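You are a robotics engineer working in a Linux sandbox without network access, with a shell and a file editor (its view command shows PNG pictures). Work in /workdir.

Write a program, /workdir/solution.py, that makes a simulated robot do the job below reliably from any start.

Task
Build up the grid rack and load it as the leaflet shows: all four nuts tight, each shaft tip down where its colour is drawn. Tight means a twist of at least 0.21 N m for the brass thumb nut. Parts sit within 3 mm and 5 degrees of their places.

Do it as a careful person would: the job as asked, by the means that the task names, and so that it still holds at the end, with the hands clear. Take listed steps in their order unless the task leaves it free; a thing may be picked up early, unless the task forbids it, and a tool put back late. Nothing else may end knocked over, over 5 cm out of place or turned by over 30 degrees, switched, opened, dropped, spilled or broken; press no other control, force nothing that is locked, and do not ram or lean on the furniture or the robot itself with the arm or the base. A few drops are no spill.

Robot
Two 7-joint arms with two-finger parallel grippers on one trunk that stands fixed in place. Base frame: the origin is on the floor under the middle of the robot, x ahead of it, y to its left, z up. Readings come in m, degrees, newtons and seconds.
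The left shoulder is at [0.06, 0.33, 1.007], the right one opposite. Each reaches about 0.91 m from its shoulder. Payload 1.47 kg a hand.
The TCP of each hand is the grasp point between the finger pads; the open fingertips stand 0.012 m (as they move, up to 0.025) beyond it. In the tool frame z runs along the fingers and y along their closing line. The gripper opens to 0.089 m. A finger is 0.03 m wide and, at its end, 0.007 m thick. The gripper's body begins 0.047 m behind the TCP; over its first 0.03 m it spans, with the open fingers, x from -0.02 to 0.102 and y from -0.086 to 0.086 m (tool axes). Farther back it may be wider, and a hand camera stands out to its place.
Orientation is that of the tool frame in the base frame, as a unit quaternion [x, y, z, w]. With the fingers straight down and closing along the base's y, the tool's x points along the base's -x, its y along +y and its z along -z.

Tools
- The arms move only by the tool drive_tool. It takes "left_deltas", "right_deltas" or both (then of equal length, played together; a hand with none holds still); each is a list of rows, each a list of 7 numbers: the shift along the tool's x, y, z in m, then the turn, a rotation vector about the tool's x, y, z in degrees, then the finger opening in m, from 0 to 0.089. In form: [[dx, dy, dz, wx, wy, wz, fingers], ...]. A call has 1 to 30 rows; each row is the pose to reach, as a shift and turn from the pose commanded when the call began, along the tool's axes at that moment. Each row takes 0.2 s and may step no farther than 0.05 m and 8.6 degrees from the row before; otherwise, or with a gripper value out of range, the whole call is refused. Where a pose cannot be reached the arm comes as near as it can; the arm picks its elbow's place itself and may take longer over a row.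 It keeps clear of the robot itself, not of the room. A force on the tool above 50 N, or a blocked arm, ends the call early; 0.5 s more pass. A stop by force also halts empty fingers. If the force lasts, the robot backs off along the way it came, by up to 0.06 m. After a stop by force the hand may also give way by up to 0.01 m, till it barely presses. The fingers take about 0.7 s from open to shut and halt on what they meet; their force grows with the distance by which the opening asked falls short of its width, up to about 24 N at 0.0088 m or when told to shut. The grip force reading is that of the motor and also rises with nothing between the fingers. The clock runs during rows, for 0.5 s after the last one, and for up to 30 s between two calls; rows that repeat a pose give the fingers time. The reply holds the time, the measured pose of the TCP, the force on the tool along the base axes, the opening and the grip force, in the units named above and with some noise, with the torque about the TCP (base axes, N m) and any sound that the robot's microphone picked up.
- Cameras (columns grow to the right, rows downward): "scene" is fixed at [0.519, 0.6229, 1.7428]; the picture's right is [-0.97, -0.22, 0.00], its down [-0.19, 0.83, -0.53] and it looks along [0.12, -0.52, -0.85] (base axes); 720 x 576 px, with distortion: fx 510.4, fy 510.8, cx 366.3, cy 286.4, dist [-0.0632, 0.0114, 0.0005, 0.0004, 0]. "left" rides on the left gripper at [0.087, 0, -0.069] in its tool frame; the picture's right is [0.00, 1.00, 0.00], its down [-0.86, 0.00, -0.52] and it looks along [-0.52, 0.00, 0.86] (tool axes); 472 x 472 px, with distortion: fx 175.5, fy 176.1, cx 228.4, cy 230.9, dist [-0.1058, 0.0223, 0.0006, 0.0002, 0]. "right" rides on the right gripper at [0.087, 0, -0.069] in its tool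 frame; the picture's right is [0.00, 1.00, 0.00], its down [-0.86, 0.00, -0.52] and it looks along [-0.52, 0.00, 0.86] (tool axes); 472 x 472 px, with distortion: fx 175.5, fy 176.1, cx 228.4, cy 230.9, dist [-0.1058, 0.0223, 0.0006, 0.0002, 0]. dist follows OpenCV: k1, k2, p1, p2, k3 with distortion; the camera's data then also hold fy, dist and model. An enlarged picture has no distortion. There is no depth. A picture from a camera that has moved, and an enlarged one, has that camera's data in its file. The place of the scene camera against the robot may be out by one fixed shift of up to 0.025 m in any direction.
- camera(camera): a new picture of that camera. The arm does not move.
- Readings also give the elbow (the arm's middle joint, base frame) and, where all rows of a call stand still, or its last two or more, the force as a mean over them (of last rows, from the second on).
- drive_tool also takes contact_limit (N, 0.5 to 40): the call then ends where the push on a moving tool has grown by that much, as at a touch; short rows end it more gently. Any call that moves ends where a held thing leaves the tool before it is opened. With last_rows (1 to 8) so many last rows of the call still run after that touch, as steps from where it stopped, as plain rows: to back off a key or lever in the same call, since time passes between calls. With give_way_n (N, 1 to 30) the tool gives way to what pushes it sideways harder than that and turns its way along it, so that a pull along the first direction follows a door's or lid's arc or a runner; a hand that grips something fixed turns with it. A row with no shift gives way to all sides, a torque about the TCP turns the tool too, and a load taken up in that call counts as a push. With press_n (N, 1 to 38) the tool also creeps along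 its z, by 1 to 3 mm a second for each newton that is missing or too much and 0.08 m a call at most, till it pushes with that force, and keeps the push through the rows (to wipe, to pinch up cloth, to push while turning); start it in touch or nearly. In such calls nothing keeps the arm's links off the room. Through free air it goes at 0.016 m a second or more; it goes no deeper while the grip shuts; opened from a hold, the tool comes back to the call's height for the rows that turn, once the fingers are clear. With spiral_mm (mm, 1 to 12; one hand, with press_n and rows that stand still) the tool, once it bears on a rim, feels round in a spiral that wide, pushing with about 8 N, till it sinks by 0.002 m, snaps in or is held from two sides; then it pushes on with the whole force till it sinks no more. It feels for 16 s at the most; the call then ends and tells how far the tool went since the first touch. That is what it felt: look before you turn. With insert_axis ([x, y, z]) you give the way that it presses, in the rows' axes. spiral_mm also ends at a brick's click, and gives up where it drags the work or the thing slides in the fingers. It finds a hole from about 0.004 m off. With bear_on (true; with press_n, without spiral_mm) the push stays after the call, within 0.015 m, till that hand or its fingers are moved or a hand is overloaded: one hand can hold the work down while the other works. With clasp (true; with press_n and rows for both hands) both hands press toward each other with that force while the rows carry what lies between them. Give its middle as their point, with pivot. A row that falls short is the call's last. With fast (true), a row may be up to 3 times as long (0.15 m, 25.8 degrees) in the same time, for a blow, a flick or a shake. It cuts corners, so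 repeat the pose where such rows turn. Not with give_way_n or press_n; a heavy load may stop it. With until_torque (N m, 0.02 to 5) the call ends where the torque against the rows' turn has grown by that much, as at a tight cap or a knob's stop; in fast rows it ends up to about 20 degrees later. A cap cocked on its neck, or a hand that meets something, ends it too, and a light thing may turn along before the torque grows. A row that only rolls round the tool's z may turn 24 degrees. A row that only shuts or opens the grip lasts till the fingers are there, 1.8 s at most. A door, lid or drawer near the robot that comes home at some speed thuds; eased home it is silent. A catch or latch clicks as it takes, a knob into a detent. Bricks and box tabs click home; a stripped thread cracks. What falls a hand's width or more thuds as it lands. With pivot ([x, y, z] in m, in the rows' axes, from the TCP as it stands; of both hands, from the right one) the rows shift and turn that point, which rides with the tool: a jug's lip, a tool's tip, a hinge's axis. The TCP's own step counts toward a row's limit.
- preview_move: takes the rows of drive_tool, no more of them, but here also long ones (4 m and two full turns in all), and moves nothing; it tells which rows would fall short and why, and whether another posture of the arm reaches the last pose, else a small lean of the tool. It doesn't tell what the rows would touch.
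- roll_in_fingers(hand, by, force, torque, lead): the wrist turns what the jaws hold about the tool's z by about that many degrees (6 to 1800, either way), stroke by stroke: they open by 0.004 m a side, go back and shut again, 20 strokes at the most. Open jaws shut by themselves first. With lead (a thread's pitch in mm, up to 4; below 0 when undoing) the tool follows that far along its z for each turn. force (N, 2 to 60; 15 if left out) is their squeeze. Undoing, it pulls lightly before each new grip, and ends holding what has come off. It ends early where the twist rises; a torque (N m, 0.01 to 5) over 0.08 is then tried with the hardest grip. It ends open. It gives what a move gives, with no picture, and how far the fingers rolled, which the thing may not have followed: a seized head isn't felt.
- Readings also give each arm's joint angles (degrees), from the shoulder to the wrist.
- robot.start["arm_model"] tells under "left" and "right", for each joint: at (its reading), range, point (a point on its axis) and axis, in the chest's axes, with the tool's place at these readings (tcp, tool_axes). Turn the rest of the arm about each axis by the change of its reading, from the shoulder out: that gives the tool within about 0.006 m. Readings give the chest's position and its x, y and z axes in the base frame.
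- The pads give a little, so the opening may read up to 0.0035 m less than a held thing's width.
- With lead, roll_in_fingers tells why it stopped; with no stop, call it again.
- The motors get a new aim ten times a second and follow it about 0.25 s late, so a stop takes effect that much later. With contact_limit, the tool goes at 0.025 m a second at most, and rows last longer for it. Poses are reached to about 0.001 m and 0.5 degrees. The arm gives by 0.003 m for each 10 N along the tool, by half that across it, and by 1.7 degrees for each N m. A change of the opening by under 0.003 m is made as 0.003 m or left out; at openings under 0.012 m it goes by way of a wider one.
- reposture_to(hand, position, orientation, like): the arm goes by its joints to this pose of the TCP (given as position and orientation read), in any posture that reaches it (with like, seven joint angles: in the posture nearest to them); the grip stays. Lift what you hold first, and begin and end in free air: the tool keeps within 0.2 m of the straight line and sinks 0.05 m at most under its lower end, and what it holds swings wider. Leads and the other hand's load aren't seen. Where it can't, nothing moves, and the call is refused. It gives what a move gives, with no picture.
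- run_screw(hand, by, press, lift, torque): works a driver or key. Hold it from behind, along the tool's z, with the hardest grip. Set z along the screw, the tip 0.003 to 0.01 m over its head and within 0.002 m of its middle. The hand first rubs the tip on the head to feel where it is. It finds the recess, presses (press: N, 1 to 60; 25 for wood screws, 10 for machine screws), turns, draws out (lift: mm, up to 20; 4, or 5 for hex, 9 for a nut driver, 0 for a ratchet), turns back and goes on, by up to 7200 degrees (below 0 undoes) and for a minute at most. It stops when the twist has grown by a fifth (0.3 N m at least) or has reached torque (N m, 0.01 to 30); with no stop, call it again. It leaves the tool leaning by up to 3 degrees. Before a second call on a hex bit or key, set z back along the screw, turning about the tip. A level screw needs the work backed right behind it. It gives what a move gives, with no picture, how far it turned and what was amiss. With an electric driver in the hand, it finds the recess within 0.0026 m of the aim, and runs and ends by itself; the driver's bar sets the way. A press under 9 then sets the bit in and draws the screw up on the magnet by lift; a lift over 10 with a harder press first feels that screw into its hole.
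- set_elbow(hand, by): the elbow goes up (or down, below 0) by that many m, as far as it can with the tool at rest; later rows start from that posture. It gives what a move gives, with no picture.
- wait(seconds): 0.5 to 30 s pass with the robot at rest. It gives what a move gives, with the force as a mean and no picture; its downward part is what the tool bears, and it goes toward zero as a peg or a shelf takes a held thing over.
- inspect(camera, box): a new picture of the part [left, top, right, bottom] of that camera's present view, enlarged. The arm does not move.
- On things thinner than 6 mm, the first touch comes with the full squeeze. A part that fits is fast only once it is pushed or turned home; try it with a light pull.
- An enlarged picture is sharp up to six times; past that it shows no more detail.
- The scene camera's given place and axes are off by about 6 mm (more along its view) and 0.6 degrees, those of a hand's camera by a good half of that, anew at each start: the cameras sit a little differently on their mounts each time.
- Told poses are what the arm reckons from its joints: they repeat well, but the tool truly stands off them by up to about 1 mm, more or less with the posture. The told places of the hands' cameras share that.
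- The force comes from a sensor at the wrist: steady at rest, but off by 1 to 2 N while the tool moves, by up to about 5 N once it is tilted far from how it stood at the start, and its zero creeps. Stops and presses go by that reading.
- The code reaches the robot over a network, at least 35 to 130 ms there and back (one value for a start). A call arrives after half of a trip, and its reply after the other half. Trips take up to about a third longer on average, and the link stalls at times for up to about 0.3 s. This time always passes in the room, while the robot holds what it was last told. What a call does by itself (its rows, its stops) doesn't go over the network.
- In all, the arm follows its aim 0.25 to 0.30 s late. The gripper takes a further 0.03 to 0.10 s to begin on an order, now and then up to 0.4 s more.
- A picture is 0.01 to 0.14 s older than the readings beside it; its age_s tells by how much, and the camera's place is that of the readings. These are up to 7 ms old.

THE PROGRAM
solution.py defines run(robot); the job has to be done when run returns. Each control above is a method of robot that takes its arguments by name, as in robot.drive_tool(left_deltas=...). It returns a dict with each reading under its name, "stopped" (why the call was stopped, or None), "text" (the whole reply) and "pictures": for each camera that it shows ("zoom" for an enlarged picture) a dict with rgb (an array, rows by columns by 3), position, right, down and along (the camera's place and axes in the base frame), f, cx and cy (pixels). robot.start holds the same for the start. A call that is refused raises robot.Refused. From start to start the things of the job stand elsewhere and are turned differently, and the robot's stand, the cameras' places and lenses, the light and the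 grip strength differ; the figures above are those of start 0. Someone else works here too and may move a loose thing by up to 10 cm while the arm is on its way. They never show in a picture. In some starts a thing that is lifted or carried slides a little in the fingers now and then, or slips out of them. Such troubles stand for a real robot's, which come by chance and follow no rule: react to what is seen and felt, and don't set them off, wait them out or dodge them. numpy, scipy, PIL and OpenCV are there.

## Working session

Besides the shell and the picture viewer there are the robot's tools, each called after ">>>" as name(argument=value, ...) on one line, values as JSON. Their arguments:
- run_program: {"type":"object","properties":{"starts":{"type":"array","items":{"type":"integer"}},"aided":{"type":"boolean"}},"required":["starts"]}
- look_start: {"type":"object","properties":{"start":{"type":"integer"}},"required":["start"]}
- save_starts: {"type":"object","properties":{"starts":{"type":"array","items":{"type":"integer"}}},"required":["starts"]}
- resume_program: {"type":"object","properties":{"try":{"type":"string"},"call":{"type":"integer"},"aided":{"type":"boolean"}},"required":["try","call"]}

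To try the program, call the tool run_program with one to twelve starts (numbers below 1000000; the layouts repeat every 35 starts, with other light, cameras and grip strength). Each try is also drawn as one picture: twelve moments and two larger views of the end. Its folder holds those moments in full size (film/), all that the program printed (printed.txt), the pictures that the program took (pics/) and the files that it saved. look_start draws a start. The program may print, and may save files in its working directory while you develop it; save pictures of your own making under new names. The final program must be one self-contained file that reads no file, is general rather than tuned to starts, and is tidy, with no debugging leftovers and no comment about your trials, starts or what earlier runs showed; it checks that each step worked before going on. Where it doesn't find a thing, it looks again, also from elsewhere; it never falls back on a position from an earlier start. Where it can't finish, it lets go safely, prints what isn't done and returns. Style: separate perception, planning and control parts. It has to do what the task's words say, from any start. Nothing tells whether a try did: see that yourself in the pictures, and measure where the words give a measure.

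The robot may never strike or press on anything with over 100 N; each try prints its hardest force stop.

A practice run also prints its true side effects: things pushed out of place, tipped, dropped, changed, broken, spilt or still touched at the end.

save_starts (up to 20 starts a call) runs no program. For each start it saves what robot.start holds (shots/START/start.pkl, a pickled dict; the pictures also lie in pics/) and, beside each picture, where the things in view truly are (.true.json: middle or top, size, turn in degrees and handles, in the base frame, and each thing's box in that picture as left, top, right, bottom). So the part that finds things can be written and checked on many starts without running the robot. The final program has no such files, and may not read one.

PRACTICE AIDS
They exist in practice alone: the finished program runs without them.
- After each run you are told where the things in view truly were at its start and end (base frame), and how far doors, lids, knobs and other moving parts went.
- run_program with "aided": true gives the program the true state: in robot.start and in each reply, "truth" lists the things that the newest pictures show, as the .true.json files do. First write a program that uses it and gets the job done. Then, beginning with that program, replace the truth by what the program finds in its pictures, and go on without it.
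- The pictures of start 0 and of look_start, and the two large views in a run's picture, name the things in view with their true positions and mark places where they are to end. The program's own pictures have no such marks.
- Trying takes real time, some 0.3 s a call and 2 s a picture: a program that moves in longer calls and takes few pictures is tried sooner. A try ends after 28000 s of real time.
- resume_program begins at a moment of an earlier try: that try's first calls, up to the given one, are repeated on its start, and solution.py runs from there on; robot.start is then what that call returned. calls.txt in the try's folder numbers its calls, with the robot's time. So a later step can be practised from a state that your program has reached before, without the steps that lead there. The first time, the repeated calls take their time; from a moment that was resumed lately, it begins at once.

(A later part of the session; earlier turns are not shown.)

```bash
cd /workdir && cat src/b_see.py
```

```text
# ---------------------------------------------------------------------------
# Perception
# ---------------------------------------------------------------------------
# Hue, its spread, the least and the most saturation, and the least brightness.
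COLOURS = {"red": (355, 16, 0.5, 1, 0.13), "blue": (222, 20, 0.45, 1, 0.13), "orange": (23, 10, 0.55, 1, 0.13),
           "brass": (48, 13, 0.33, 1, 0.13), "steel": (0, 180, 0, 0.17, 0.3)}


def colour_mask(rgb, name):
    hue, spread, least, most, brightness = COLOURS[name]
    h, s, v = cv2.split(cv2.cvtColor(np.nan_to_num(rgb).astype(np.float32) / 255, cv2.COLOR_RGB2HSV))
    return (np.abs(wrapped(h - hue)) <= spread) & (s >= least) & (s <= most) & (v > brightness)


class View:
    """A picture with its camera's corrected place, and the spheres that block its sight."""

    def __init__(self, picture, mount, blockers):
        self.rgb = picture["rgb"].astype(np.float32)
        axes = np.array([picture["right"], picture["down"], picture["along"]], float).T
        self.told = Pose(np.array(picture["position"], float), Rotation.from_matrix(axes).as_matrix())
        self.focal = np.array([picture["f"], picture.get("fy", picture["f"])], float)
        self.centre = np.array([picture["cx"], picture["cy"]], float) - 0.5
        self.lens = np.array(picture.get("dist", np.zeros(5)), float)
        self.size = np.array(self.rgb.shape[1::-1])
        self.blockers = blockers
        self.pose = nudged(self.told, mount)

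    def project(self, points):
        local = (points - self.pose.p) @ self.pose.R
        depth = np.maximum(local[..., 2], 1e-3)
        x, y = local[..., 0] / depth, local[..., 1] / depth
        k1, k2, p1, p2, k3 = self.lens
        r2 = np.minimum(x * x + y * y, 6.0)
        radial = 1 + r2 * (k1 + r2 * (k2 + r2 * k3))
        return np.stack([x * radial + 2 * p1 * x * y + p2 * (r2 + 2 * x * x),
                         y * radial + 2 * p2 * x * y + p1 * (r2 + 2 * y * y)], -1) * self.focal + self.centre

    def rays(self, pixels):
        flat = cv2.undistortPoints(((pixels - self.centre) / self.focal)[:, None], np.eye(3), self.lens)[:, 0]
        return np.column_stack([flat, np.ones(len(flat))]) @ self.pose.R.T

    def at_height(self, pixels, height):
        """Where the pixels' lines of sight meet level planes."""
        rays = self.rays(pixels)
        return self.pose.p + rays * ((height - self.pose.p[2]) / np.minimum(rays[:, 2], -1e-3))[:, None]

    def scale(self, points):
        """Pixels to the metre at these points."""
        return self.focal[0] / np.maximum((points - self.pose.p) @ self.pose.R[:, 2], 1e-3)

    def shows(self, points):
        pixels = self.project(points)
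        inside = ((pixels > 2) & (pixels < self.size - 3)).all(-1)
        sight, centres = points - self.pose.p, self.blockers[:, :3] - self.pose.p
        share = np.clip(sight @ centres.T / (sight ** 2).sum(1, keepdims=True), 0, 1)
        miss = np.linalg.norm(share[:, :, None] * sight[:, None] - centres, axis=2)
        return inside & (miss > self.blockers[:, 3]).all(1)

    def sample(self, pixels):
        pixels = pixels.astype(np.float32)
        return cv2.remap(self.rgb, pixels[..., 0], pixels[..., 1], cv2.INTER_LINEAR, borderValue=(np.nan,) * 3)

    def only(self, colour):
        """The same view with nothing in it but one colour."""
        view = copy.copy(self)
        view.rgb = cv2.GaussianBlur(np.dstack([colour_mask(self.rgb, colour)] * 3) * np.float32(255), (0, 0), 0.8)
        return view

    def colours(self, points):
        return self.sample(self.project(points)[None])

    def share_of(self, colour, points):
        """Which part of the points that the view shows has this colour."""
        shown = self.shows(points)
        return colour_mask(self.colours(points), colour)[0][shown].sum() / max(1, shown.sum())

    def from_above(self, centre, half, step):
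        """The level plane round centre, redrawn with x down the rows, and each cell's point."""
        x, y = (np.arange(-round(h / step), round(h / step) + 1) * step for h in half)
        points = centre + np.stack(np.meshgrid(x, y, [0.0], indexing="ij"), -1)[:, :, 0]
        return self.sample(self.project(points)), points


# An outline is an array of rows: a point of an edge, and the direction across that edge.
def ring(radius, centre=(0.0, 0.0), z=0.0, count=36):
    turn = np.arange(count) * 2 * np.pi / count
    across = np.column_stack([np.cos(turn), np.sin(turn), np.zeros(count)])
    return np.hstack([across * radius + [*centre, z], across])


def rectangle(half, centre=(0.0, 0.0), count=6):
    rows = []
    for sign, share in itertools.product((-1, 1), np.linspace(-0.8, 0.8, count)):
        rows.append([centre[0] + sign * half[0], centre[1] + share * half[1], 0, sign, 0, 0])
        rows.append([centre[0] + share * half[0], centre[1] + sign * half[1], 0, 0, sign, 0])
    return np.array(rows)


def hole(outline):
    return outline * [1, 1, 1, -1, -1, -1]


def sharp(outline):
    """An outline without the edges whose wall faces the camera and so shows a second edge."""
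    def seen(view, pose):
        toward = (view.pose.p - pose.p) @ pose.R - outline[:, :3]
        return outline[(toward * outline[:, 3:6]).sum(1) < 0.08 * toward[:, 2]]
    return seen


RACK_OUTLINE = np.vstack([rectangle(PLATE_HALF, count=20)]
                         + [hole(rectangle([SQUARE_HALF] * 2, cell)) for cell in CELLS])
PLATE_OUTLINE = np.vstack([rectangle(PLATE_HALF, count=24)] + [hole(ring(CELL_RADIUS, cell)) for cell in CELLS]
                          + [hole(ring(CORNER_HOLE_RADIUS, corner, count=16)) for corner in CORNERS])
STUD_OUTLINE = ring(STUD_TOP_RADIUS)
BORE_OUTLINE = ring(SPACER_BORE_RADIUS)
SPACER_OUTLINE = np.vstack([ring(SPACER_RADIUS - 0.0003), ring(SPACER_MOUTH_RADIUS)])
NUT_OUTLINE = np.vstack([ring(NUT_RADIUS - 0.0002), ring(NUT_BORE_RADIUS, count=24)])
CAP_OUTLINE = ring(HEAD_RADIUS, count=60)
NEST_POINTS = rectangle(np.array(NEST_HALF) - 0.004, count=12)[:, :3] - UP * NEST_DEPTH


def placed(pose, points):
    return pose.p + points[:, :3] @ pose.R.T


def edge_field(image):
    """Each cell's edge direction with its angle doubled; strong edges have length one."""
    dx, dy = (np.nan_to_num(cv2.Sobel(image, cv2.CV_32F, *order)) / 8 for order in ((0, 1), (1, 0)))
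    xx, yy, xy = (cv2.GaussianBlur(part.sum(2), (0, 0), 0.7) for part in (dx * dx, dy * dy, dx * dy))
    return np.dstack([xx - yy, 2 * xy]) / (xx + yy + 40)[..., None]


def matches(view, outline, centre, half, step, rises=(0.0,), yaws=(0.0,), least=0.3):
    """Upright poses near centre at which the view shows the outline, as (score, pose), best first."""
    reach = int(np.linalg.norm(outline[:, :2], axis=1).max() / step) + 2
    templates = []
    for yaw in yaws:
        cells = np.round(placed(upright([0, 0, 0], yaw), outline)[:, :2] / step).astype(int) + reach
        doubled = 2 * (np.arctan2(outline[:, 4], outline[:, 3]) + np.radians(yaw))
        template = np.zeros((2 * reach + 1, 2 * reach + 1, 2), np.float32)
        np.add.at(template, tuple(cells.T), np.column_stack([np.cos(doubled), np.sin(doubled)]) / len(outline))
        templates.append(template)
    found = []
    for rise in rises:
        image, points = view.from_above(centre + UP * rise, np.array(half) + reach * step, step)
        field = edge_field(image)
        scores = np.array([cv2.matchTemplate(field, template, cv2.TM_CCORR) for template in templates])
        best = scores.max(0)
        peaks = (best > least) & (best == cv2.dilate(best, np.ones((reach, reach), np.uint8)))
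        found += [(best[i, j], upright(points[i + reach, j + reach], yaws[scores[:, i, j].argmax()]))
                  for i, j in zip(*np.nonzero(peaks))]
    return sorted(found, key=lambda match: -match[0])


Edges = namedtuple("Edges", "view points pixels normals sought")


def find_edges(view, outline, pose, reach):
    """The strongest edge within reach across each point of the outline that the view shows."""
    outline = outline[view.shows(placed(pose, outline))]
    if not len(outline):
        return Edges(view, outline[:, :3], np.zeros((0, 2)), np.zeros((0, 2)), 0)
    points = placed(pose, outline)
    pixels = view.project(points)
    lengthwise = outline[:, 6:9] if outline.shape[1] > 6 else np.cross(UP, outline[:, 3:6])
    tangents = view.project(points + lengthwise @ pose.R.T * 1e-4) - pixels
    normals = tangents[:, ::-1] * [1, -1] / (np.linalg.norm(tangents, axis=1, keepdims=True) + 1e-9)
    span = max(3.0, reach * np.median(view.scale(points)))
    offsets = np.linspace(-span, span, 2 * int(span * 1.5) + 1)
    profiles = view.sample(pixels[:, None] + normals[:, None] * offsets[:, None])
    slopes = cv2.GaussianBlur(profiles[:, 2:] - profiles[:, :-2], (7, 1), 1.2) / (offsets[2] - offsets[0])
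    strength = np.nan_to_num(np.linalg.norm(slopes, axis=2))
    peak = (np.sqrt(strength) * (1 - 0.4 * (offsets[1:-1] / span) ** 2)).argmax(1)
    top = strength[np.arange(len(peak)), peak]
    weight = np.maximum(0, strength - 0.6 * top[:, None]) * (np.abs(np.arange(len(offsets) - 2) - peak[:, None]) < 5)
    shift = weight @ offsets[1:-1] / (weight.sum(1) + 1e-9)
    good = (top > 3.0) & (peak > 0) & (peak < len(offsets) - 3)
    return Edges(view, outline[good, :3], (pixels + normals * shift[:, None])[good], normals[good], len(outline))


def edge_misses(edges, pose):
    """How far, in metres, the outline at this pose lies from the edges."""
    points = placed(pose, edges.points)
    return ((edges.view.project(points) - edges.pixels) * edges.normals).sum(1) / edges.view.scale(points)


def agreement(found, pose):
    """Which part of the points sought lies on an edge."""
    hits = sum((np.abs(edge_misses(edges, pose)) < 0.0003 + 0.7 / edges.view.scale(pose.p)).sum() for edges in found)
    return hits / max(20, sum(edges.sought for edges in found))


def fit(views, outline, guess, freedom, reach):
    """The pose at which the outline best lies on the views' edges, and how well it does.

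    freedom holds how far each of the six coordinates may be off the guess (metres and
    degrees in the thing's own axes). The outline may be a function of view and pose."""
    freedom = np.array([*freedom[:3], *np.radians(freedom[3:])])
    free = np.eye(6)[freedom > 0] * freedom
    change = np.zeros(len(free))
    for span in np.geomspace(reach, 0.0008, 5):
        pose = nudged(guess, change @ free)
        found = [find_edges(view, outline(view, pose) if callable(outline) else outline, pose, span) for view in views]

        def misses(trial):
            moved = nudged(guess, trial @ free)
            return np.concatenate([edge_misses(edges, moved) * 4 / span for edges in found] + [0.3 * trial])

        change = least_squares(misses, change, bounds=(-1, 1), loss="cauchy", xtol=1e-4, ftol=1e-4).x
    pose = nudged(guess, change @ free)
    return pose, agreement(found, pose)


def find_rack(view, centre, half, rise, yaws):
    """The rack's frame: the plate with square holes that has the orange base round it."""
    for _, pose in matches(view, RACK_OUTLINE, centre, half, 0.003, np.arange(-rise, rise + 0.001, 0.02), yaws)[:12]:
        if view.share_of("orange", placed(pose, NEST_POINTS)) > 0.2:
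            pose, quality = fit([view], RACK_OUTLINE, pose, (0.02, 0.02, 0.04, 0, 0, 5), 0.006)
            if quality > 0.5:
                return pose
    return None


def calibrate(views, rack):
    """One camera's mounting error and the rack's frame from views all round the rack."""
    change = np.zeros(10)
    spread = np.array([0.004] * 3 + [0.008] * 3 + [0.05] * 3 + [0.1])

    def apply(trial):
        for view in views:
            view.pose = nudged(view.told, trial[:6] * spread[:6])
        return nudged(rack, np.insert(trial[6:] * spread[6:], 3, [0, 0]))

    for span in (0.012, 0.008, 0.005, 0.003, 0.002, 0.0015):
        pose = apply(change)
        found = [find_edges(view, RACK_OUTLINE, pose, span) for view in views]

        def misses(trial):
            moved = apply(trial)
            return np.concatenate([edge_misses(edges, moved) * 4 / span for edges in found] + [0.5 * trial])

        change = least_squares(misses, change, loss="cauchy", xtol=1e-5, ftol=1e-5).x
    pose = apply(change)
    return change[:6] * spread[:6], pose, agreement(found, pose)


def blobs(mask, least):
    """The pixels, as columns and rows, of each patch of a mask."""
    count, labels, stats, _ = cv2.connectedComponentsWithStats(mask.astype(np.uint8))
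    return [np.argwhere(labels == k)[:, ::-1].astype(float) for k in range(1, count) if stats[k, 4] >= least]


def find_map(view):
    """The leaflet's view from above: the colours of its discs and their pixels, in the order of CELLS."""
    discs = [(colour, patch.mean(0), len(patch))
             for colour in SHAFT_COLOURS for patch in blobs(colour_mask(view.rgb, colour), 5)]
    cells = np.array(CELLS)
    ends = np.array([(x, y * 0.15) for x in (-0.05, 0, 0.05) for y in (-1, 1)])
    gaps = (cells[:, None] + cells[None]).reshape(-1, 2) / 2
    gaps = gaps[np.linalg.norm(gaps[:, None] - cells, axis=2).min(1) > 0.03]
    for _, middle, area in discs:
        group = sorted((disc for disc in discs if 0.5 < disc[2] / area < 2), key=lambda disc: np.linalg.norm(disc[1] - middle))[:6]
        if len(group) < 6:
            continue
        sights = view.rays(np.array([disc[1] for disc in group]))
        leftward = unit(np.cross(UP, sights.mean(0)))
        flat = (sights / np.linalg.norm(sights, axis=1, keepdims=True)) @ np.array([np.cross(unit(sights.mean(0)), leftward), leftward]).T
        flat -= flat.mean(0)
        lengthwise = np.linalg.svd(flat)[2][0]
        lengthwise *= np.sign(lengthwise[1])
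        order = np.argsort(-flat @ [lengthwise[1], -lengthwise[0]]).reshape(2, 3)
        order = np.take_along_axis(order, np.argsort(-(flat @ lengthwise)[order], axis=1), 1).ravel()
        pixels = np.array([group[k][1] for k in order])
        warp = cv2.findHomography(cells, pixels)[0]
        if warp is None:
            continue
        at_cells, at_ends, at_gaps = (cv2.perspectiveTransform(spots[None], warp) for spots in (cells, ends, gaps))
        if (np.abs(at_cells - pixels).max() < 0.2 * np.sqrt(area) + 0.3
                and colour_mask(view.sample(at_ends), "orange").mean() > 0.6
                and not any(colour_mask(view.sample(at_gaps), colour).any() for colour in SHAFT_COLOURS)):
            return [group[k][0] for k in order], pixels
    return None


def leaflet_frame(view, pixels, table):
    """The middle of the leaflet's board, with x up its slope and y to the left, from the map's discs."""
    rises = np.array(CELLS)[:, 0] * MAP_SCALE * np.sin(np.radians(LEAFLET_SLANT))
    discs = view.at_height(pixels, table + MAP_HEIGHT + rises)
    yaw = heading(np.array(CELLS)[:, 1] @ (discs - discs.mean(0))) - 90
    chart = Pose(discs.mean(0), rotation(UP, yaw) @ rotation([0, 1, 0], -LEAFLET_SLANT))
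    return Pose(at(chart, *LEAFLET_MIDDLE_FROM_MAP), chart.R)


def apart(poses, distance):
    """The poses without those that lie near an earlier one."""
    kept = []
    for pose in poses:
        if all(np.linalg.norm((pose.p - other.p)[:2]) > distance for other in kept):
            kept.append(pose)
    return kept


def locate(view, outline, guess, within, rise=0.0):
    """A level, round face that lies within a distance of the guess, or None; rise is its play in height."""
    step = max(np.linalg.norm(outline[:, :2], axis=1).max() / 20, 1 / view.scale(guess))
    rises = np.linspace(-rise, rise, 2 * int(rise / 0.004) + 1) if rise > 0.004 else [0.0]
    found = matches(view, outline, guess, (within, within), step, rises, least=0.4)
    if not found:
        return None
    return fit([view], outline, found[0][1], (within, within, rise, 0, 0, 0), max(2 * step, 0.001))[0].p


def find_plate(view, centre, half, heights):
    """The frame of the grid plate's top face."""
    found = matches(view, PLATE_OUTLINE, centre * [1, 1, 0], half, 0.003, heights, np.arange(-90, 90, 3))
    for _, pose in found[:4]:
        pose, quality = fit([view], sharp(PLATE_OUTLINE), pose, (0.01, 0.01, 0.01, 0, 0, 5), 0.006)
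        if quality > 0.35:
            return pose
    return None


def find_spacers(view, centre, half):
    """The top faces of the spacers that stand near centre, with their tops at its height."""
    tops = []
    for _, pose in matches(view, SPACER_OUTLINE, centre, half, 0.001, least=0.6)[:12]:
        pose, _ = fit([view], SPACER_OUTLINE, pose, (0.005, 0.005, 0, 0, 0, 0), 0.002)
        face, bore = (np.median(view.colours(placed(pose, ring(radius)))[0], axis=0) for radius in (0.0083, 0.0035))
        if face.min() > 0.7 * face.max() and face.min() > 1.5 * bore.max():
            tops.append(pose)
    return apart(tops, SPACER_RADIUS)


def fit_nut(view, guess, freedom=(0.01, 0.01, 0, 0, 0, 0)):
    """The top face of the nut near the guess, or None."""
    pose, quality = fit([view], NUT_OUTLINE, guess, freedom, 0.005)
    return pose if quality > 0.5 and view.share_of("brass", placed(pose, ring(0.0095))) > 0.6 else None


def find_nuts(view, floor):
    """The top faces of the nuts that lie flat at the height floor."""
    tops = []
    for patch in blobs(colour_mask(view.rgb, "brass"), 12):
        spots = view.at_height(patch, floor + NUT_HEIGHT)
        if 0.015 < np.ptp(spots, axis=0).max() < 0.09:
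            found = matches(view, NUT_OUTLINE, spots.mean(0), np.ptp(spots, axis=0)[:2] / 2, 0.001)
            tops += [fit_nut(view, pose) for _, pose in found[:3]]
    return apart([top for top in tops if top is not None], NUT_RADIUS)


Shaft = namedtuple("Shaft", "colour pose")


def shaft_side(view, pose):
    """The unit vectors square to a shaft's axis that point to the camera and aside, in its frame."""
    toward = unit((view.pose.p - pose.p) @ pose.R * [1, 1, 0] + [1e-9, 0, 0])
    return toward, np.cross(UP, toward)


def head_outline(view, pose):
    """The borders of a shaft's cap and band, as the view sees them from the side."""
    toward, aside = shaft_side(view, pose)
    radius = SHAFT_BAND[2]
    near = min(0.9, radius / ((view.pose.p - pose.p) @ pose.R @ toward))
    rows = []
    for depth, sign in itertools.product((0.003, 0.005, *np.linspace(*SHAFT_BAND[:2], 7)[1:-1]), (-1, 1)):
        out = sign * aside * np.sqrt(1 - near ** 2) + toward * near
        rows.append([*(out * radius - UP * depth), *out, *UP])
    for depth, turn in itertools.product((SHAFT_CAP[1], *SHAFT_BAND[:2]), np.linspace(-1, 1, 15)):
        out = toward * np.cos(turn) + aside * np.sin(turn)
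        rows.append([*(out * radius - UP * depth), *UP, *np.cross(UP, out)])
    return np.array(rows)


def shaft_likeness(view, pose, colour):
    """How well the colours in the view suit a shaft of this colour at this pose, up to one."""
    toward, aside = shaft_side(view, pose)

    def colours(top, bottom, radius):
        points = [(toward * np.cos(turn) + aside * np.sin(turn)) * radius - UP * depth
                  for turn in (-0.9, -0.45, 0, 0.45, 0.9) for depth in np.linspace(top, bottom, 7)[1:-1]]
        return view.colours(placed(pose, np.array(points)))

    band, cap, waist, body = (colour_mask(colours(*part), colour).mean()
                              for part in (SHAFT_BAND, SHAFT_CAP, SHAFT_WAIST, SHAFT_BODY))
    steel = np.mean([colour_mask(colours(*part), "steel").mean() for part in (SHAFT_BODY, SHAFT_TIP)])
    return 0.4 * band + 0.3 * cap + 0.3 * steel - waist - body


def lying(point, yaw):
    """A frame whose z axis is level with this heading."""
    return Pose(point, rotation(UP, yaw) @ rotation([0, 1, 0], 90))


def find_shafts(view, height):
    """Colour and frame of the shafts that lie with their axes near this height."""
    found = []
    for colour in SHAFT_COLOURS:
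        for patch in blobs(colour_mask(view.rgb, colour), 20):
            spots = view.at_height(patch, height + 0.7 * HEAD_RADIUS)
            if not 0.03 < np.ptp(spots, axis=0).max() < 0.075:
                continue
            band = np.append(spots.mean(0)[:2], height)
            across = heading(np.linalg.svd(spots - spots.mean(0), full_matrices=False)[2][0])
            guesses = [lying(band + level(across + turn) * np.mean(SHAFT_BAND[:2]), across + turn)
                       for side in (-90, 90) for turn in np.arange(-30, 31, 10) + side]
            guess = max(guesses, key=lambda pose: shaft_likeness(view, pose, colour))
            if shaft_likeness(view, guess, colour) > 0.3:
                pose, quality = fit([view.only(colour)], head_outline, guess, (0, 0.01, 0.01, 15, 0, 0), 0.004)
                likeness = shaft_likeness(view, pose, colour)
                if quality > 0.3 and likeness > 0.6:
                    found.append((likeness + quality / 2, Shaft(colour, pose)))
    shafts = []
    for _, shaft in sorted(found, key=lambda pair: -pair[0]):
        if all(np.linalg.norm(at(shaft.pose, 0, 0, -0.02) - at(other.pose, 0, 0, -0.02)) > 0.03 for other in shafts):
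            shafts.append(shaft)
    return shafts
```

```bash
cd /workdir && cat dev/y.py dev/dbg.py dev/lg.py dev/tk.py dev/m.py
```

```text
import traceback
SKIP=()
def fmt(x):
    if isinstance(x,Pose): return 'P(%s %s)'%((x.p*1e3).round(1).tolist(),Rotation.from_matrix(x.R).as_rotvec(degrees=True).round(1).tolist())
    if isinstance(x,np.ndarray): return str((x*1e3).round(1).tolist()) if x.size<=3 else 'arr'
    if isinstance(x,(list,tuple)): return '['+' '.join(fmt(y) for y in x[:6])+']'
    if isinstance(x,(float,np.floating)): return '%.4g'%x
    if isinstance(x,(str,int,type(None))): return str(x)
    return type(x).__name__
DEPTH=[0]; META={}
def spy(owner,name,top=False,args=True):
    g=globals(); f=g[name] if owner is None else getattr(owner,name)
    def w(*a,**k):
        if top: dbg('==',name,fmt(a[1:]))
        DEPTH[0]+=owner is None
        try: r=f(*a,**k)
        except Failure as e:
            if top: dbg('!!',name,e); print('!',name,JOB.link.robot.n,e)
            raise
        finally: DEPTH[0]-=owner is None
        if DEPTH[0]==0 and not top: dbg('>>',name,fmt([x for x in a if isinstance(x,Pose) or (isinstance(x,np.ndarray) and x.size==3)]) if args else '','->',fmt(r).replace(', ',','))
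        return r
    if owner is None: g[name]=w
    else: setattr(owner,name,w)
def eyed(name):
    f=getattr(Eye,name)
    def w(s,*a):
        v=f(s,*a); n=s.link.robot.n
        META[n]=dict(v.__dict__,rgb=cv2.imencode('.png',v.rgb.astype(np.uint8))[1],told=tuple(v.told),pose=tuple(v.pose),tool=tuple(s.carrier()))
        with open('views.pkl','ab') as o: pickle.dump((n,META.pop(n)),o)
        T=s.link.readings.get('truth') or []
        if a and a[1]<.21:
            for t in T:
                if np.linalg.norm(np.array(t['centre'])[:2]-a[0][:2])<.025: dbg('   T',t['name'][-9:],t['centre'],'yaw',t['yaw'],'tilt',t['tilt'],t['foot_top_z'])
        return v
    setattr(Eye,name,w)
def run(robot):
    global JOB
    for n in 'locate find_plate find_spacers find_nuts find_shafts calibrate turning_axes plate_lean leaflet_frame fit'.split(): spy(None,n,args=n in('locate',))
    for n in 'survey free_nuts drag_nut fit_spacer fit_plate start_nut tighten load_shaft'.split(): spy(Job,n,True)
    for n in 'held_plate nut_height'.split(): spy(Job,n,args=False)
    eyed('zoom'); eyed('view')
    for n in SKIP: setattr(Job,n,lambda *a:None)
    JOB=Job(Log(robot))
    try: JOB.work(); print('all done')
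    except Failure as e: print('Not done:',e)
    except Exception: print(traceback.format_exc()[-600:])
import time, pickle
from PIL import Image
np.set_printoptions(precision=4, suppress=True, linewidth=200)
LOGF=open('log.txt','w')
def dbg(*a): print(*a,file=LOGF,flush=True)
class Log:
    STD=('time_s','left_position','left_orientation','left_ft_','left_opening','left_grasp','left_joint ','left_elbow','right_position','right_orientation','right_ft_','right_opening','right_grasp','right_joint ','right_elbow','chest ','left joints allow','right joints allow','left_mean','right_mean')
    def __init__(s,r): s.r=r; s.start=r.start; s.Refused=r.Refused; s.n=0; s.f=LOGF
    def __getattr__(s,k):
        f=getattr(s.r,k)
        def g(**kw):
            s.n+=1
            r=f(**kw); x=[l.replace('the force on the tool changed by as much as was asked; the commanded pose now lies on the row\'s line, as far along as the tool got','CONTACT') for l in r['text'].split('\n') if not l.startswith(s.STD)]
            if k in('inspect','camera'): s.f.write('#%d %s %s\n'%(s.n,k,kw)); return r
            o={a:(len(b) if a.endswith('deltas') else b) for a,b in kw.items() if a not in('position','orientation','like')}
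            sd='left' if ('left_deltas' in kw or kw.get('hand')=='left') else 'right' if k!='wait' else getattr(s,'sd','left'); s.sd=sd
            if 'time_s' in r: s.f.write('#%d t%.0f %s %s p%s q%s F%s T%s w%s g%s %s\n'%(s.n,r['time_s'],k,o,r[sd+'_position'],[round(a) for a in r[sd+'_joint angles']],r[sd+'_ft_force'],r[sd+'_ft_torque'],r[sd+'_opening'],r[sd+'_grasp_force'],' | '.join(x))); s.f.flush()
            return r
        return g
def show(h,tag=''):
    dbg(tag,h.side[0],'t',h.link.readings['time_s'],'p',h.pose.p,'q',h.joints.round().astype(int),'F',h.reading('ft_force'),'T',h.reading('ft_torque'),'w',h.opening)
def shot(link,cam,name,box=None):
    p=link.robot.inspect(camera=cam,box=[int(b) for b in box])['pictures']['zoom'] if box is not None else link.robot.camera(camera=cam)['pictures'][cam]
    Image.fromarray(p['rgb']).save(name+'.png'); pickle.dump(p,open(name+'.pkl','wb')); return p
def tru(link,name,cam='scene'):
    return [t for t in link.robot.camera(camera=cam)['truth'] if name in t['name']]
def enter(h,path,boxes):
    q,c=h.model.best_posture(path,boxes,h.joints); dbg('  enter',h.side,None if q is None else q.round(),round(c,1))
    try: h.reposture(path[0],q)
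    except Failure as e:
        dbg('   refused',e); h.move(path[0]); show(h,'cart')
        try: h.reposture(path[0],q)
        except Failure as e: dbg('   refused again',e)
import sys,re
# lg.py run_start from to [width]: compact log
d,a,b=sys.argv[1],int(sys.argv[2]),int(sys.argv[3]); W=int(sys.argv[4]) if len(sys.argv)>4 else 210; n=0
for l in open(f'/workdir/runs/{d}/log.txt'):
    m=re.match(r'#(\d+)',l)
    if m: n=int(m[1])
    if a<=n<=b and not re.match(r'#\d+ (inspect|camera)',l):
        l=l.replace(', ',',').replace('drive_tool ','').replace("'","").replace('_deltas: ','').replace('contact_limit: ','cl').replace('0.','.').rstrip()
        print(l[:W])
import pickle,time,json,os,glob
from PIL import Image
exec(''.join(open(f).read() for f in sorted(glob.glob('/workdir/src/[a-c]_*.py'))))
np.set_printoptions(precision=4, suppress=True, linewidth=160)
st=pickle.load(open('/workdir/shots/0/start.pkl','rb'))
A={s:ArmModel(st,s) for s in SIDES}
table=[slab(upright([1,0,0.74],0),(2,2),-0.1,0)]
NOB=np.zeros((0,4))
def shot_truth(n):
    seen={}
    for f in glob.glob(f'/workdir/shots/{n}/pics/*true*'):
        T=json.load(open(f)); T=T if isinstance(T,list) else T['things']
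        for t in T: seen[(t['name'],tuple(t['centre']))]=t
    return list(seen.values())
def true_rack(n):
    p=[t for t in shot_truth(n%35) if 'plate' in t['name']][0]['centre']; return upright([p[0]-.01,p[1]-.33,.78],0)
def load(f,mount=None):
    d=pickle.load(open(f if f.endswith('pkl') else f+'.pkl','rb')); v=View.__new__(View); v.__dict__.update(d); v.rgb=v.rgb.astype(np.float32); v.told=Pose(*v.told); v.pose=Pose(*v.pose)
    if mount is not None: v.pose=nudged(v.told,mount)
    return v
S20=[0,1,4,5,8,9,12,15,18,19]
def v20(n,name):
    d=f'/workdir/runs/020_start{n}/'
    def ld(k,m=None):
        v=load(d+k,m); v.centre=v.centre-.5; return v
    side=name.split('_')[0]; f=d+side+'_cal2.pkl'
    if name=='scene': return ld(name)
    if not os.path.exists(f): pickle.dump(calibrate([ld(f'{side}_c{k}') for k in range(6)],true_rack(n))[0],open(f,'wb'))
    return ld(name,pickle.load(open(f,'rb')))
def truth20(n,w): return [t for t in pickle.load(open(f'/workdir/runs/020_start{n}/truth.pkl','rb')) if w in t['name']]
def draw(v,pts,name,k=2):
    im=cv2.resize(v.rgb.astype(np.uint8),None,fx=k,fy=k,interpolation=cv2.INTER_CUBIC)
    for p in v.project(pts): cv2.circle(im,tuple(int(round(x)) for x in np.clip((p+.5)*k-.5,-99,9999)),1,(0,255,0),-1)
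    Image.fromarray(im).save('/workdir/pics/'+name+'.png')
import sys
from PIL import Image
# usage: m.py out cols height files...
out,cols,h=sys.argv[1],int(sys.argv[2]),int(sys.argv[3])
ims=[Image.open(f).convert('RGB') for f in sys.argv[4:]]
ims=[i.resize((int(i.width*h/i.height),h),Image.LANCZOS) for i in ims]
rows=[ims[i:i+cols] for i in range(0,len(ims),cols)]
W=max(sum(i.width for i in r) for r in rows)
M=Image.new('RGB',(W,h*len(rows)))
for k,r in enumerate(rows):
    x=0
    for i in r: M.paste(i,(x,k*h)); x+=i.width
M.save('/workdir/pics/'+out+'.png')
```

```bash
cd /workdir && python3 - <<'E'
s=open('dev/lg.py').read()
s=s.replace(".replace('0.','.').rstrip()",".rstrip()\n        l=re.sub(r'(?<![0-9])0\\.','.',l)")
open('dev/lg.py','w').write(s)
E
python3 dev/lg.py 021_start2 128 216 200
```

```text
#128 t208 {left9,cl5.0} p[.7292,.4113,.7673] q[-12,58,0,63,16,64,-109] F[-.6,.1,-.6] T[-.04,-.08,.02] w.0757 g.1
#129 t210 {left1} p[.7296,.412,.7677] q[-11,58,0,63,16,63,-109] F[-4.4,-.4,1.8] T[.32,-.9,.07] w.0516 g27.5
#130 t212 {left5} p[.7299,.4114,.8071] q[-12,55,0,61,16,68,-108] F[-.7,.1,-8.9] T[.02,-.1,.03] w.0516 g27.4
>> fit  -> [P([729.1,410.9,804.2] [-.5,.4,-.1]) .8]
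>> held_plate  -> P([-.3,.7,2.9] [-119.6,119.4,-15.4])
#132 t218 {left21} p[.6983,.1316,.9385] q[10,39,3,68,13,70,-82] F[.2,-.1,-9.0] T[.03,.04,.0] w.0516 g27.7
   T ll spacer [.794,-.04,.834] yaw -115.0 tilt 0 [.78,.887]
>> locate [[793.4,-38.7,906.0]] -> None
   T ll spacer [.646,-.039,.834] yaw -127.0 tilt 0 [.78,.887]
>> locate [[645.4,-38.6,906.0]] -> None
>> fit  -> [P([697.5,130.8,936.4] [-.0,.0,.0]) .7597]
>> held_plate  -> P([.2,.8,2.2] [-119.0,119.9,-15.5])
#136 t221 {left4} p[.7214,.0807,.9171] q[14,50,4,53,12,73,-76] F[.1,.3,-9.4] T[-.05,.01,.01] w.0516 g27.3
>> fit  -> [P([720.7,80.5,914.2] [-.3,.1,-.3]) .7871]
>> held_plate  -> P([-.5,.7,2.9] [-119.9,119.4,-15.8])
#138 t222 {left1} p[.7204,.0807,.9174] q[15,50,4,53,11,73,-76] F[-.1,-.2,-9.1] T[.05,-.03,.01] w.0516 g27.2
#139 t223 {left1} p[.7202,.0813,.917] q[14,50,4,54,12,72,-76] F[.0,-.5,-9.2] T[.08,.0,.0] w.0516 g28.0
#140 t225 {left7,cl4.0} p[.7198,.0802,.9039] q[15,50,4,56,12,70,-77] F[-.1,-.3,-8.7] T[.06,-.01,.0] w.0516 g27.5
#141 t227 {left8,cl8.0} p[.7208,.0804,.8926] q[14,51,4,56,12,69,-77] F[.3,-.6,-3.4] T[-.07,.15,.01] w.0516 g26.9
#142 t230 {left1} p[.7211,.0803,.8919] q[14,50,4,57,12,68,-77] F[.1,-.4,-.3] T[.04,.01,.0] w.0751 g.0
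#143 t231 {left4} p[.72,.0931,.937] q[13,48,4,54,11,74,-77] F[-.1,-.3,-.5] T[.03,-.02,.0] w.0751 g.3
#144 t234 {left11} p[.6608,.1024,1.0543] q[29,10,-9,102,3,37,-2] F[.3,.1,.2] T[.0,.05,-.01] w.0888 g.1
   T rid plate [.721,.079,.888] yaw -90.0 tilt 0 [.887,.89]
>> fit  -> [P([720.3,79.3,890.0] [.2,.1,.0]) .8376]
== start_nut [[[.074 -.119] [.074 .119] [-.074 -.119] [-.074 .119]]]
#146 t239 {left10} p[.5658,-.0199,.8213] q[32,30,4,129,5,-24,-6] F[.3,.5,.3] T[-.01,.06,-.06] w.0368 g.1
   T thumb nut [.572,-.026,.747] yaw -33.0 tilt 0 [.74,.755]
>> find_nuts  -> [P([571.9,-25.1,755.0] [.0,.0,.0])]
#148 t242 {left13,cl4.0} p[.5648,-.0202,.7715] q[29,39,8,126,8,-31,-10] F[.0,-.2,.2] T[.04,.03,.02] w.0368 g.0
#149 t243 {left1} p[.5648,-.0202,.7714] q[29,39,8,126,8,-31,-10] F[.1,-.2,.2] T[.04,.03,.01] w.0 g22.9
#150 t245 {left5} p[.5642,-.0199,.8205] q[30,30,8,129,9,-25,-10] F[-.2,.0,.0] T[.01,-.03,.02] w.0368 g.0
!! start_nut the fingers missed the part
== start_nut [[[.074 -.119] [.074 .119] [-.074 -.119] [-.074 .119]]]
#151 t248 {left3} p[.5742,.0589,.8214] q[21,26,9,136,6,-28,-8] F[.1,-.1,.1] T[.02,.02,.0] w.0368 g.0
   T thumb nut [.58,.055,.747] yaw -98.0 tilt 0 [.74,.755]
>> find_nuts  -> [P([579.9,55.4,755.0] [.0,.0,.0])]
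#153 t249 {left1} p[.5716,.0591,.8215] q[22,26,8,137,7,-28,-8] F[.1,-.3,-.1] T[.05,-.01,.03] w.0368 g.0
#154 t252 {left13,cl4.0} p[.5732,.0594,.7709] q[22,36,7,134,7,-34,-8] F[.3,.0,-.1] T[.0,.01,-.01] w.0368 g.1
#155 t253 {left1} p[.5731,.0594,.7708] q[22,36,7,134,7,-34,-8] F[.1,-.2,-.2] T[.01,.01,.01] w.0279 g27.8
#156 t255 {left5} p[.5719,.06,.8205] q[21,27,8,137,6,-29,-8] F[.0,.2,-.9] T[-.02,-.03,-.01] w.0279 g28.1
#157 t259 {left17} p[.7574,.2068,.9604] q[15,25,-5,106,10,4,-8] F[-.1,-.8,-.3] T[.1,.03,.1] w.0279 g28.0
   T ll spacer [.795,.199,.834] yaw -102.0 tilt 0 [.78,.887]
>> locate [[793.7,199.3,906.0]] -> [794.0,199.3,906.0]
   T thumb nut [.765,.205,.937] yaw -80.0 tilt 1 [.93,.945]
>> locate [[765.1,205.0,944.6]] -> [765.1,205.2,943.9]
#160 t261 {left2} p[.7862,.2004,.9421] q[15,32,-5,99,10,4,-7] F[-.2,-.3,-.4] T[.04,-.02,.03] w.0279 g28.3
#161 t262 {left1} p[.786,.2003,.9403] q[14,32,-3,99,10,5,-8] F[.6,-.2,-.4] T[.03,.08,.02] w.0279 g27.7
#162 t264 {left6,cl3.0} p[.7863,.2006,.9296] q[15,33,-4,99,10,3,-8] F[-.6,-1.5,-.3] T[.02,.1,.04] w.0279 g28.0
#163 t265 {left1} p[.7864,.201,.93] q[15,33,-4,99,10,3,-8] F[.9,-.1,.1] T[.02,.11,.0] w.0368 g.1
#164 t267 {left3} p[.7863,.2012,.9594] q[16,30,-6,98,9,7,-7] F[.7,-.7,.1] T[.09,.08,.07] w.0368 g.1
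   T ll spacer [.795,.199,.834] yaw -102.0 tilt 0 [.78,.887]
   T thumb nut [.794,.199,.905] yaw -79.0 tilt 0 [.897,.912]
>> locate [[793.7,199.3,908.0]] -> [793.4,199.5,915.0]
>> nut_height  -> .01101
== tighten [[.074 .119]]
>> turning_axes  -> [-10.09 20 50]
#166 t269 {left4} p[.7928,.1998,.9503] q[15,43,-8,64,6,53,-3] F[.2,-.8,.0] T[.1,.03,.05] w.0368 g.1
   T ll spacer [.795,.199,.834] yaw -102.0 tilt 0 [.78,.887]
   T thumb nut [.794,.199,.905] yaw -79.0 tilt 0 [.897,.912]
>> locate [[793.7,199.3,906.0]] -> [792.5,199.8,906.0]
#168 t270 {left1} p[.7919,.1997,.9508] q[15,43,-8,65,6,52,-3] F[.4,-.6,.0] T[.09,.06,.04] w.0368 g.0
#169 t272 {left8,cl4.0} p[.7917,.1998,.92] q[14,44,-7,68,7,48,-4] F[.0,-.2,-.1] T[.04,.0,.02] w.0368 g.2
#170 t275 {left9} p[.7924,.1977,.9215] q[26,56,-26,48,6,66,52] F[4.1,-2.3,.3] T[.07,.05,.03] w.0276 g28.2
#171 t279 {left13,until_torque: .26789999999999997} p[.7929,.201,.921] q[2,54,8,49,10,66,-57] F[4.9,-.1,-.1] T[-.01,.0,.03] w.0276 g27.9
#172 t280 {left1} p[.7929,.201,.9209] q[2,54,8,49,10,66,-57] F[.3,.3,.0] T[-.04,.04,-.01] w.0372 g.1
#173 t285 {left16} p[.7918,.1971,.9211] q[26,56,-24,49,4,66,52] F[3.4,-1.9,.4] T[.01,-.08,-.01] w.0276 g28.2
#174 t288 {left13,until_torque: .26789999999999997} p[.7925,.2019,.9209] q[0,54,10,49,8,66,-57] F[4.9,1.7,1.3] T[.05,-.1,.06] w.0276 g28.0
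#175 t290 {left1} p[.7925,.2019,.9207] q[0,54,10,49,8,66,-57] F[.1,.0,.2] T[.01,.01,.0] w.0364 g.0
#176 t294 {left16} p[.7903,.1962,.9203] q[26,54,-23,51,3,64,53] F[3.1,-1.9,-.2] T[.01,-.02,.03] w.0276 g27.5
#177 t298 {left13,until_torque: .26125} p[.7918,.2031,.9199] q[0,54,12,50,7,65,-56] F[4.5,3.4,.1] T[.01,.09,.07] w.0276 g28.0
#178 t299 {left1} p[.7918,.2031,.9198] q[0,54,12,50,7,66,-56] F[.1,-.1,.3] T[.04,.01,.0] w.0364 g.0
#179 t304 {left16} p[.7905,.1961,.9194] q[25,54,-22,51,2,64,53] F[-1.0,1.8,.1] T[.08,.11,.07] w.0272 g28.6
#180 t307 {left13,until_torque: .2717} p[.7918,.203,.9191] q[-1,54,13,50,6,65,-56] F[4.8,6.4,-.4] T[-.01,.21,.08] w.0272 g28.0
#181 t309 {left1} p[.7919,.203,.9191] q[-1,54,13,50,6,65,-56] F[.0,-.3,-.3] T[.03,-.01,.01] w.0372 g.0
#182 t314 {left16} p[.7893,.1951,.9227] q[25,54,-20,51,0,64,54] F[-4.4,2.5,1.3] T[.15,.09,.07] w.0276 g27.9
#183 t317 {left13,until_torque: .26504999999999995} p[.7911,.2043,.9221] q[-1,54,14,50,5,66,-56] F[-5.1,11.3,.6] T[.12,.04,.07] w.0272 g27.5
#184 t318 {left1} p[.791,.2045,.922] q[-1,54,14,50,5,66,-56] F[-.3,-.4,-.6] T[.03,-.07,.02] w.0368 g.0
#185 t323 {left16} p[.7895,.1953,.9208] q[24,54,-20,50,0,65,54] F[-9.4,7.8,2.5] T[.2,.17,.08] w.0276 g27.6
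#186 t326 {left13,until_torque: .2622} p[.7915,.2035,.9204] q[-2,53,15,51,4,64,-55] F[-9.4,14.9,1.7] T[.18,.24,.02] w.0276 g28.2
#187 t328 {left1} p[.7915,.2036,.9205] q[-2,53,15,51,4,64,-55] F[.2,-.6,.0] T[.1,.02,.01] w.0376 g.1
#188 t332 {left16} p[.7899,.1951,.9207] q[24,54,-19,50,-1,65,54] F[-12.0,10.7,3.8] T[.12,.13,.12] w.0272 g27.8
#189 t335 {left13,until_torque: .2641} p[.7916,.2032,.9202] q[-2,54,15,49,3,66,-55] F[-11.6,17.5,2.6] T[.35,.23,.01] w.0272 g28.1
#190 t337 {left1} p[.7916,.2033,.9202] q[-2,54,16,49,3,66,-55] F[.3,-.5,.0] T[.07,.03,.0] w.0372 g.0
#191 t342 {left16} p[.7899,.1956,.9212] q[24,54,-18,50,-1,65,54] F[-16.7,14.5,4.2] T[.23,.15,.11] w.0276 g27.6
#192 t345 {left13,until_torque: .2622} p[.7924,.2023,.9208] q[-2,54,16,49,3,66,-55] F[-11.1,19.4,2.1] T[.31,.16,.06] w.0276 g27.9
#193 t347 {left1} p[.7924,.2023,.9208] q[-2,54,16,49,3,66,-55] F[-.5,.1,-.2] T[-.02,-.07,.02] w.0372 g.0
#194 t351 {left16} p[.7898,.1951,.9216] q[24,54,-18,50,-2,66,55] F[-14.8,15.7,4.5] T[.45,.24,.15] w.0276 g27.2
#195 t354 {left13,until_torque: .25839999999999996} p[.7923,.2019,.9207] q[-2,54,17,50,2,65,-55] F[-9.6,20.7,3.4] T[.27,.3,.04] w.0276 g27.6
#196 t356 {left1} p[.7923,.2019,.9207] q[-2,54,17,51,2,64,-55] F[.1,.0,.0] T[.01,.01,-.01] w.0372 g.1
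#197 t360 {left16} p[.7896,.1952,.9212] q[23,54,-17,49,-2,66,55] F[-15.3,16.5,5.2] T[.35,.26,.16] w.0276 g28.2
#198 t364 {left13,until_torque: .26789999999999997} p[.7927,.2019,.9204] q[-2,55,17,48,2,66,-54] F[-12.1,22.3,2.3] T[.33,.19,.01] w.0276 g27.9
#199 t366 {left1} p[.7929,.2026,.9205] q[-2,55,17,48,2,66,-54] F[-.1,-.1,-.3] T[.0,-.02,.0] w.0372 g.0
#200 t370 {left16} p[.7887,.1943,.9214] q[23,54,-17,50,-3,65,55] F[-15.7,18.3,5.7] T[.35,.26,.2] w.0276 g28.2
#201 t373 {left13,until_torque: .26789999999999997} p[.7927,.2013,.9204] q[-3,54,17,50,2,65,-54] F[-8.1,23.8,2.2] T[.3,.15,.03] w.0272 g27.9
#202 t375 {left1} p[.7932,.2021,.9203] q[-3,54,18,50,2,65,-54] F[-.1,.1,-.3] T[-.03,-.03,.01] w.0372 g.0
#203 t379 {left16} p[.7872,.1934,.9216] q[23,53,-17,51,-3,65,55] F[-15.1,18.4,4.2] T[.43,.2,.22] w.0276 g27.9
#204 t383 {left13,until_torque: .26504999999999995} p[.7925,.2017,.9207] q[-3,54,18,50,2,65,-54] F[-6.4,25.1,1.9] T[.38,.16,.04] w.0272 g28.4
#205 t385 {left1} p[.7929,.2027,.9206] q[-3,54,18,50,2,65,-55] F[.1,-.1,.0] T[.01,.0,.0] w.0372 g.0
#206 t390 {left16} p[.7859,.1917,.9219] q[23,54,-16,50,-3,66,56] F[-19.3,18.9,6.3] T[.48,.26,.3] w.0276 g28.0
#207 t393 {left13,until_torque: .266} p[.7929,.201,.9207] q[-3,54,18,50,2,65,-54] F[-5.4,26.2,1.9] T[.35,.07,.05] w.0272 g27.5
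#208 t395 {left1} p[.7931,.2021,.9207] q[-3,54,18,50,1,65,-54] F[.0,-.1,-.4] T[.0,.0,.0] w.0372 g.1
#209 t399 {left16} p[.7854,.1914,.9214] q[23,54,-16,50,-4,66,56] F[-16.6,20.1,5.4] T[.42,.26,.31] w.0276 g27.8
#210 t402 {left13,until_torque: .2641} p[.7926,.2013,.9207] q[-3,55,18,49,1,66,-54] F[.0,27.1,.8] T[.39,.06,.04] w.0272 g26.9
#211 t404 {left1} p[.7926,.2013,.9207] q[-3,55,18,49,1,66,-54] F[.0,.0,-.4] T[-.02,-.01,.0] w.0372 g.0
#212 t409 {left16} p[.7853,.1906,.9209] q[23,54,-16,50,-4,66,55] F[-15.7,20.1,5.5] T[.44,.21,.33] w.0276 g27.7
#213 t412 {left13,until_torque: .26315} p[.7925,.2019,.9203] q[-3,54,18,50,1,65,-54] F[-1.0,28.1,.7] T[.38,-.01,.07] w.0272 g28.3
#214 t414 {left1} p[.7947,.1831,.9198] q[-2,55,20,49,2,64,-55] F[19.1,7.3,-3.4] T[.02,-.16,-.29] w.0404 g9.9
!! tighten was refused: row 1 steps farther than a row can; nothing moved
== tighten [[.074 .119]]
>> turning_axes  -> [-10.09 20 50]
#216 t417 {left10} p[.7868,.1889,.95] q[10,43,2,64,-2,54,2] F[.2,-.1,.1] T[.02,.03,.0] w.0368 g.1
!! tighten the left hand did not get where it was sent (out of reach)
== tighten [[.074 .119]]
>> turning_axes  -> [-10.09 20 50]
```

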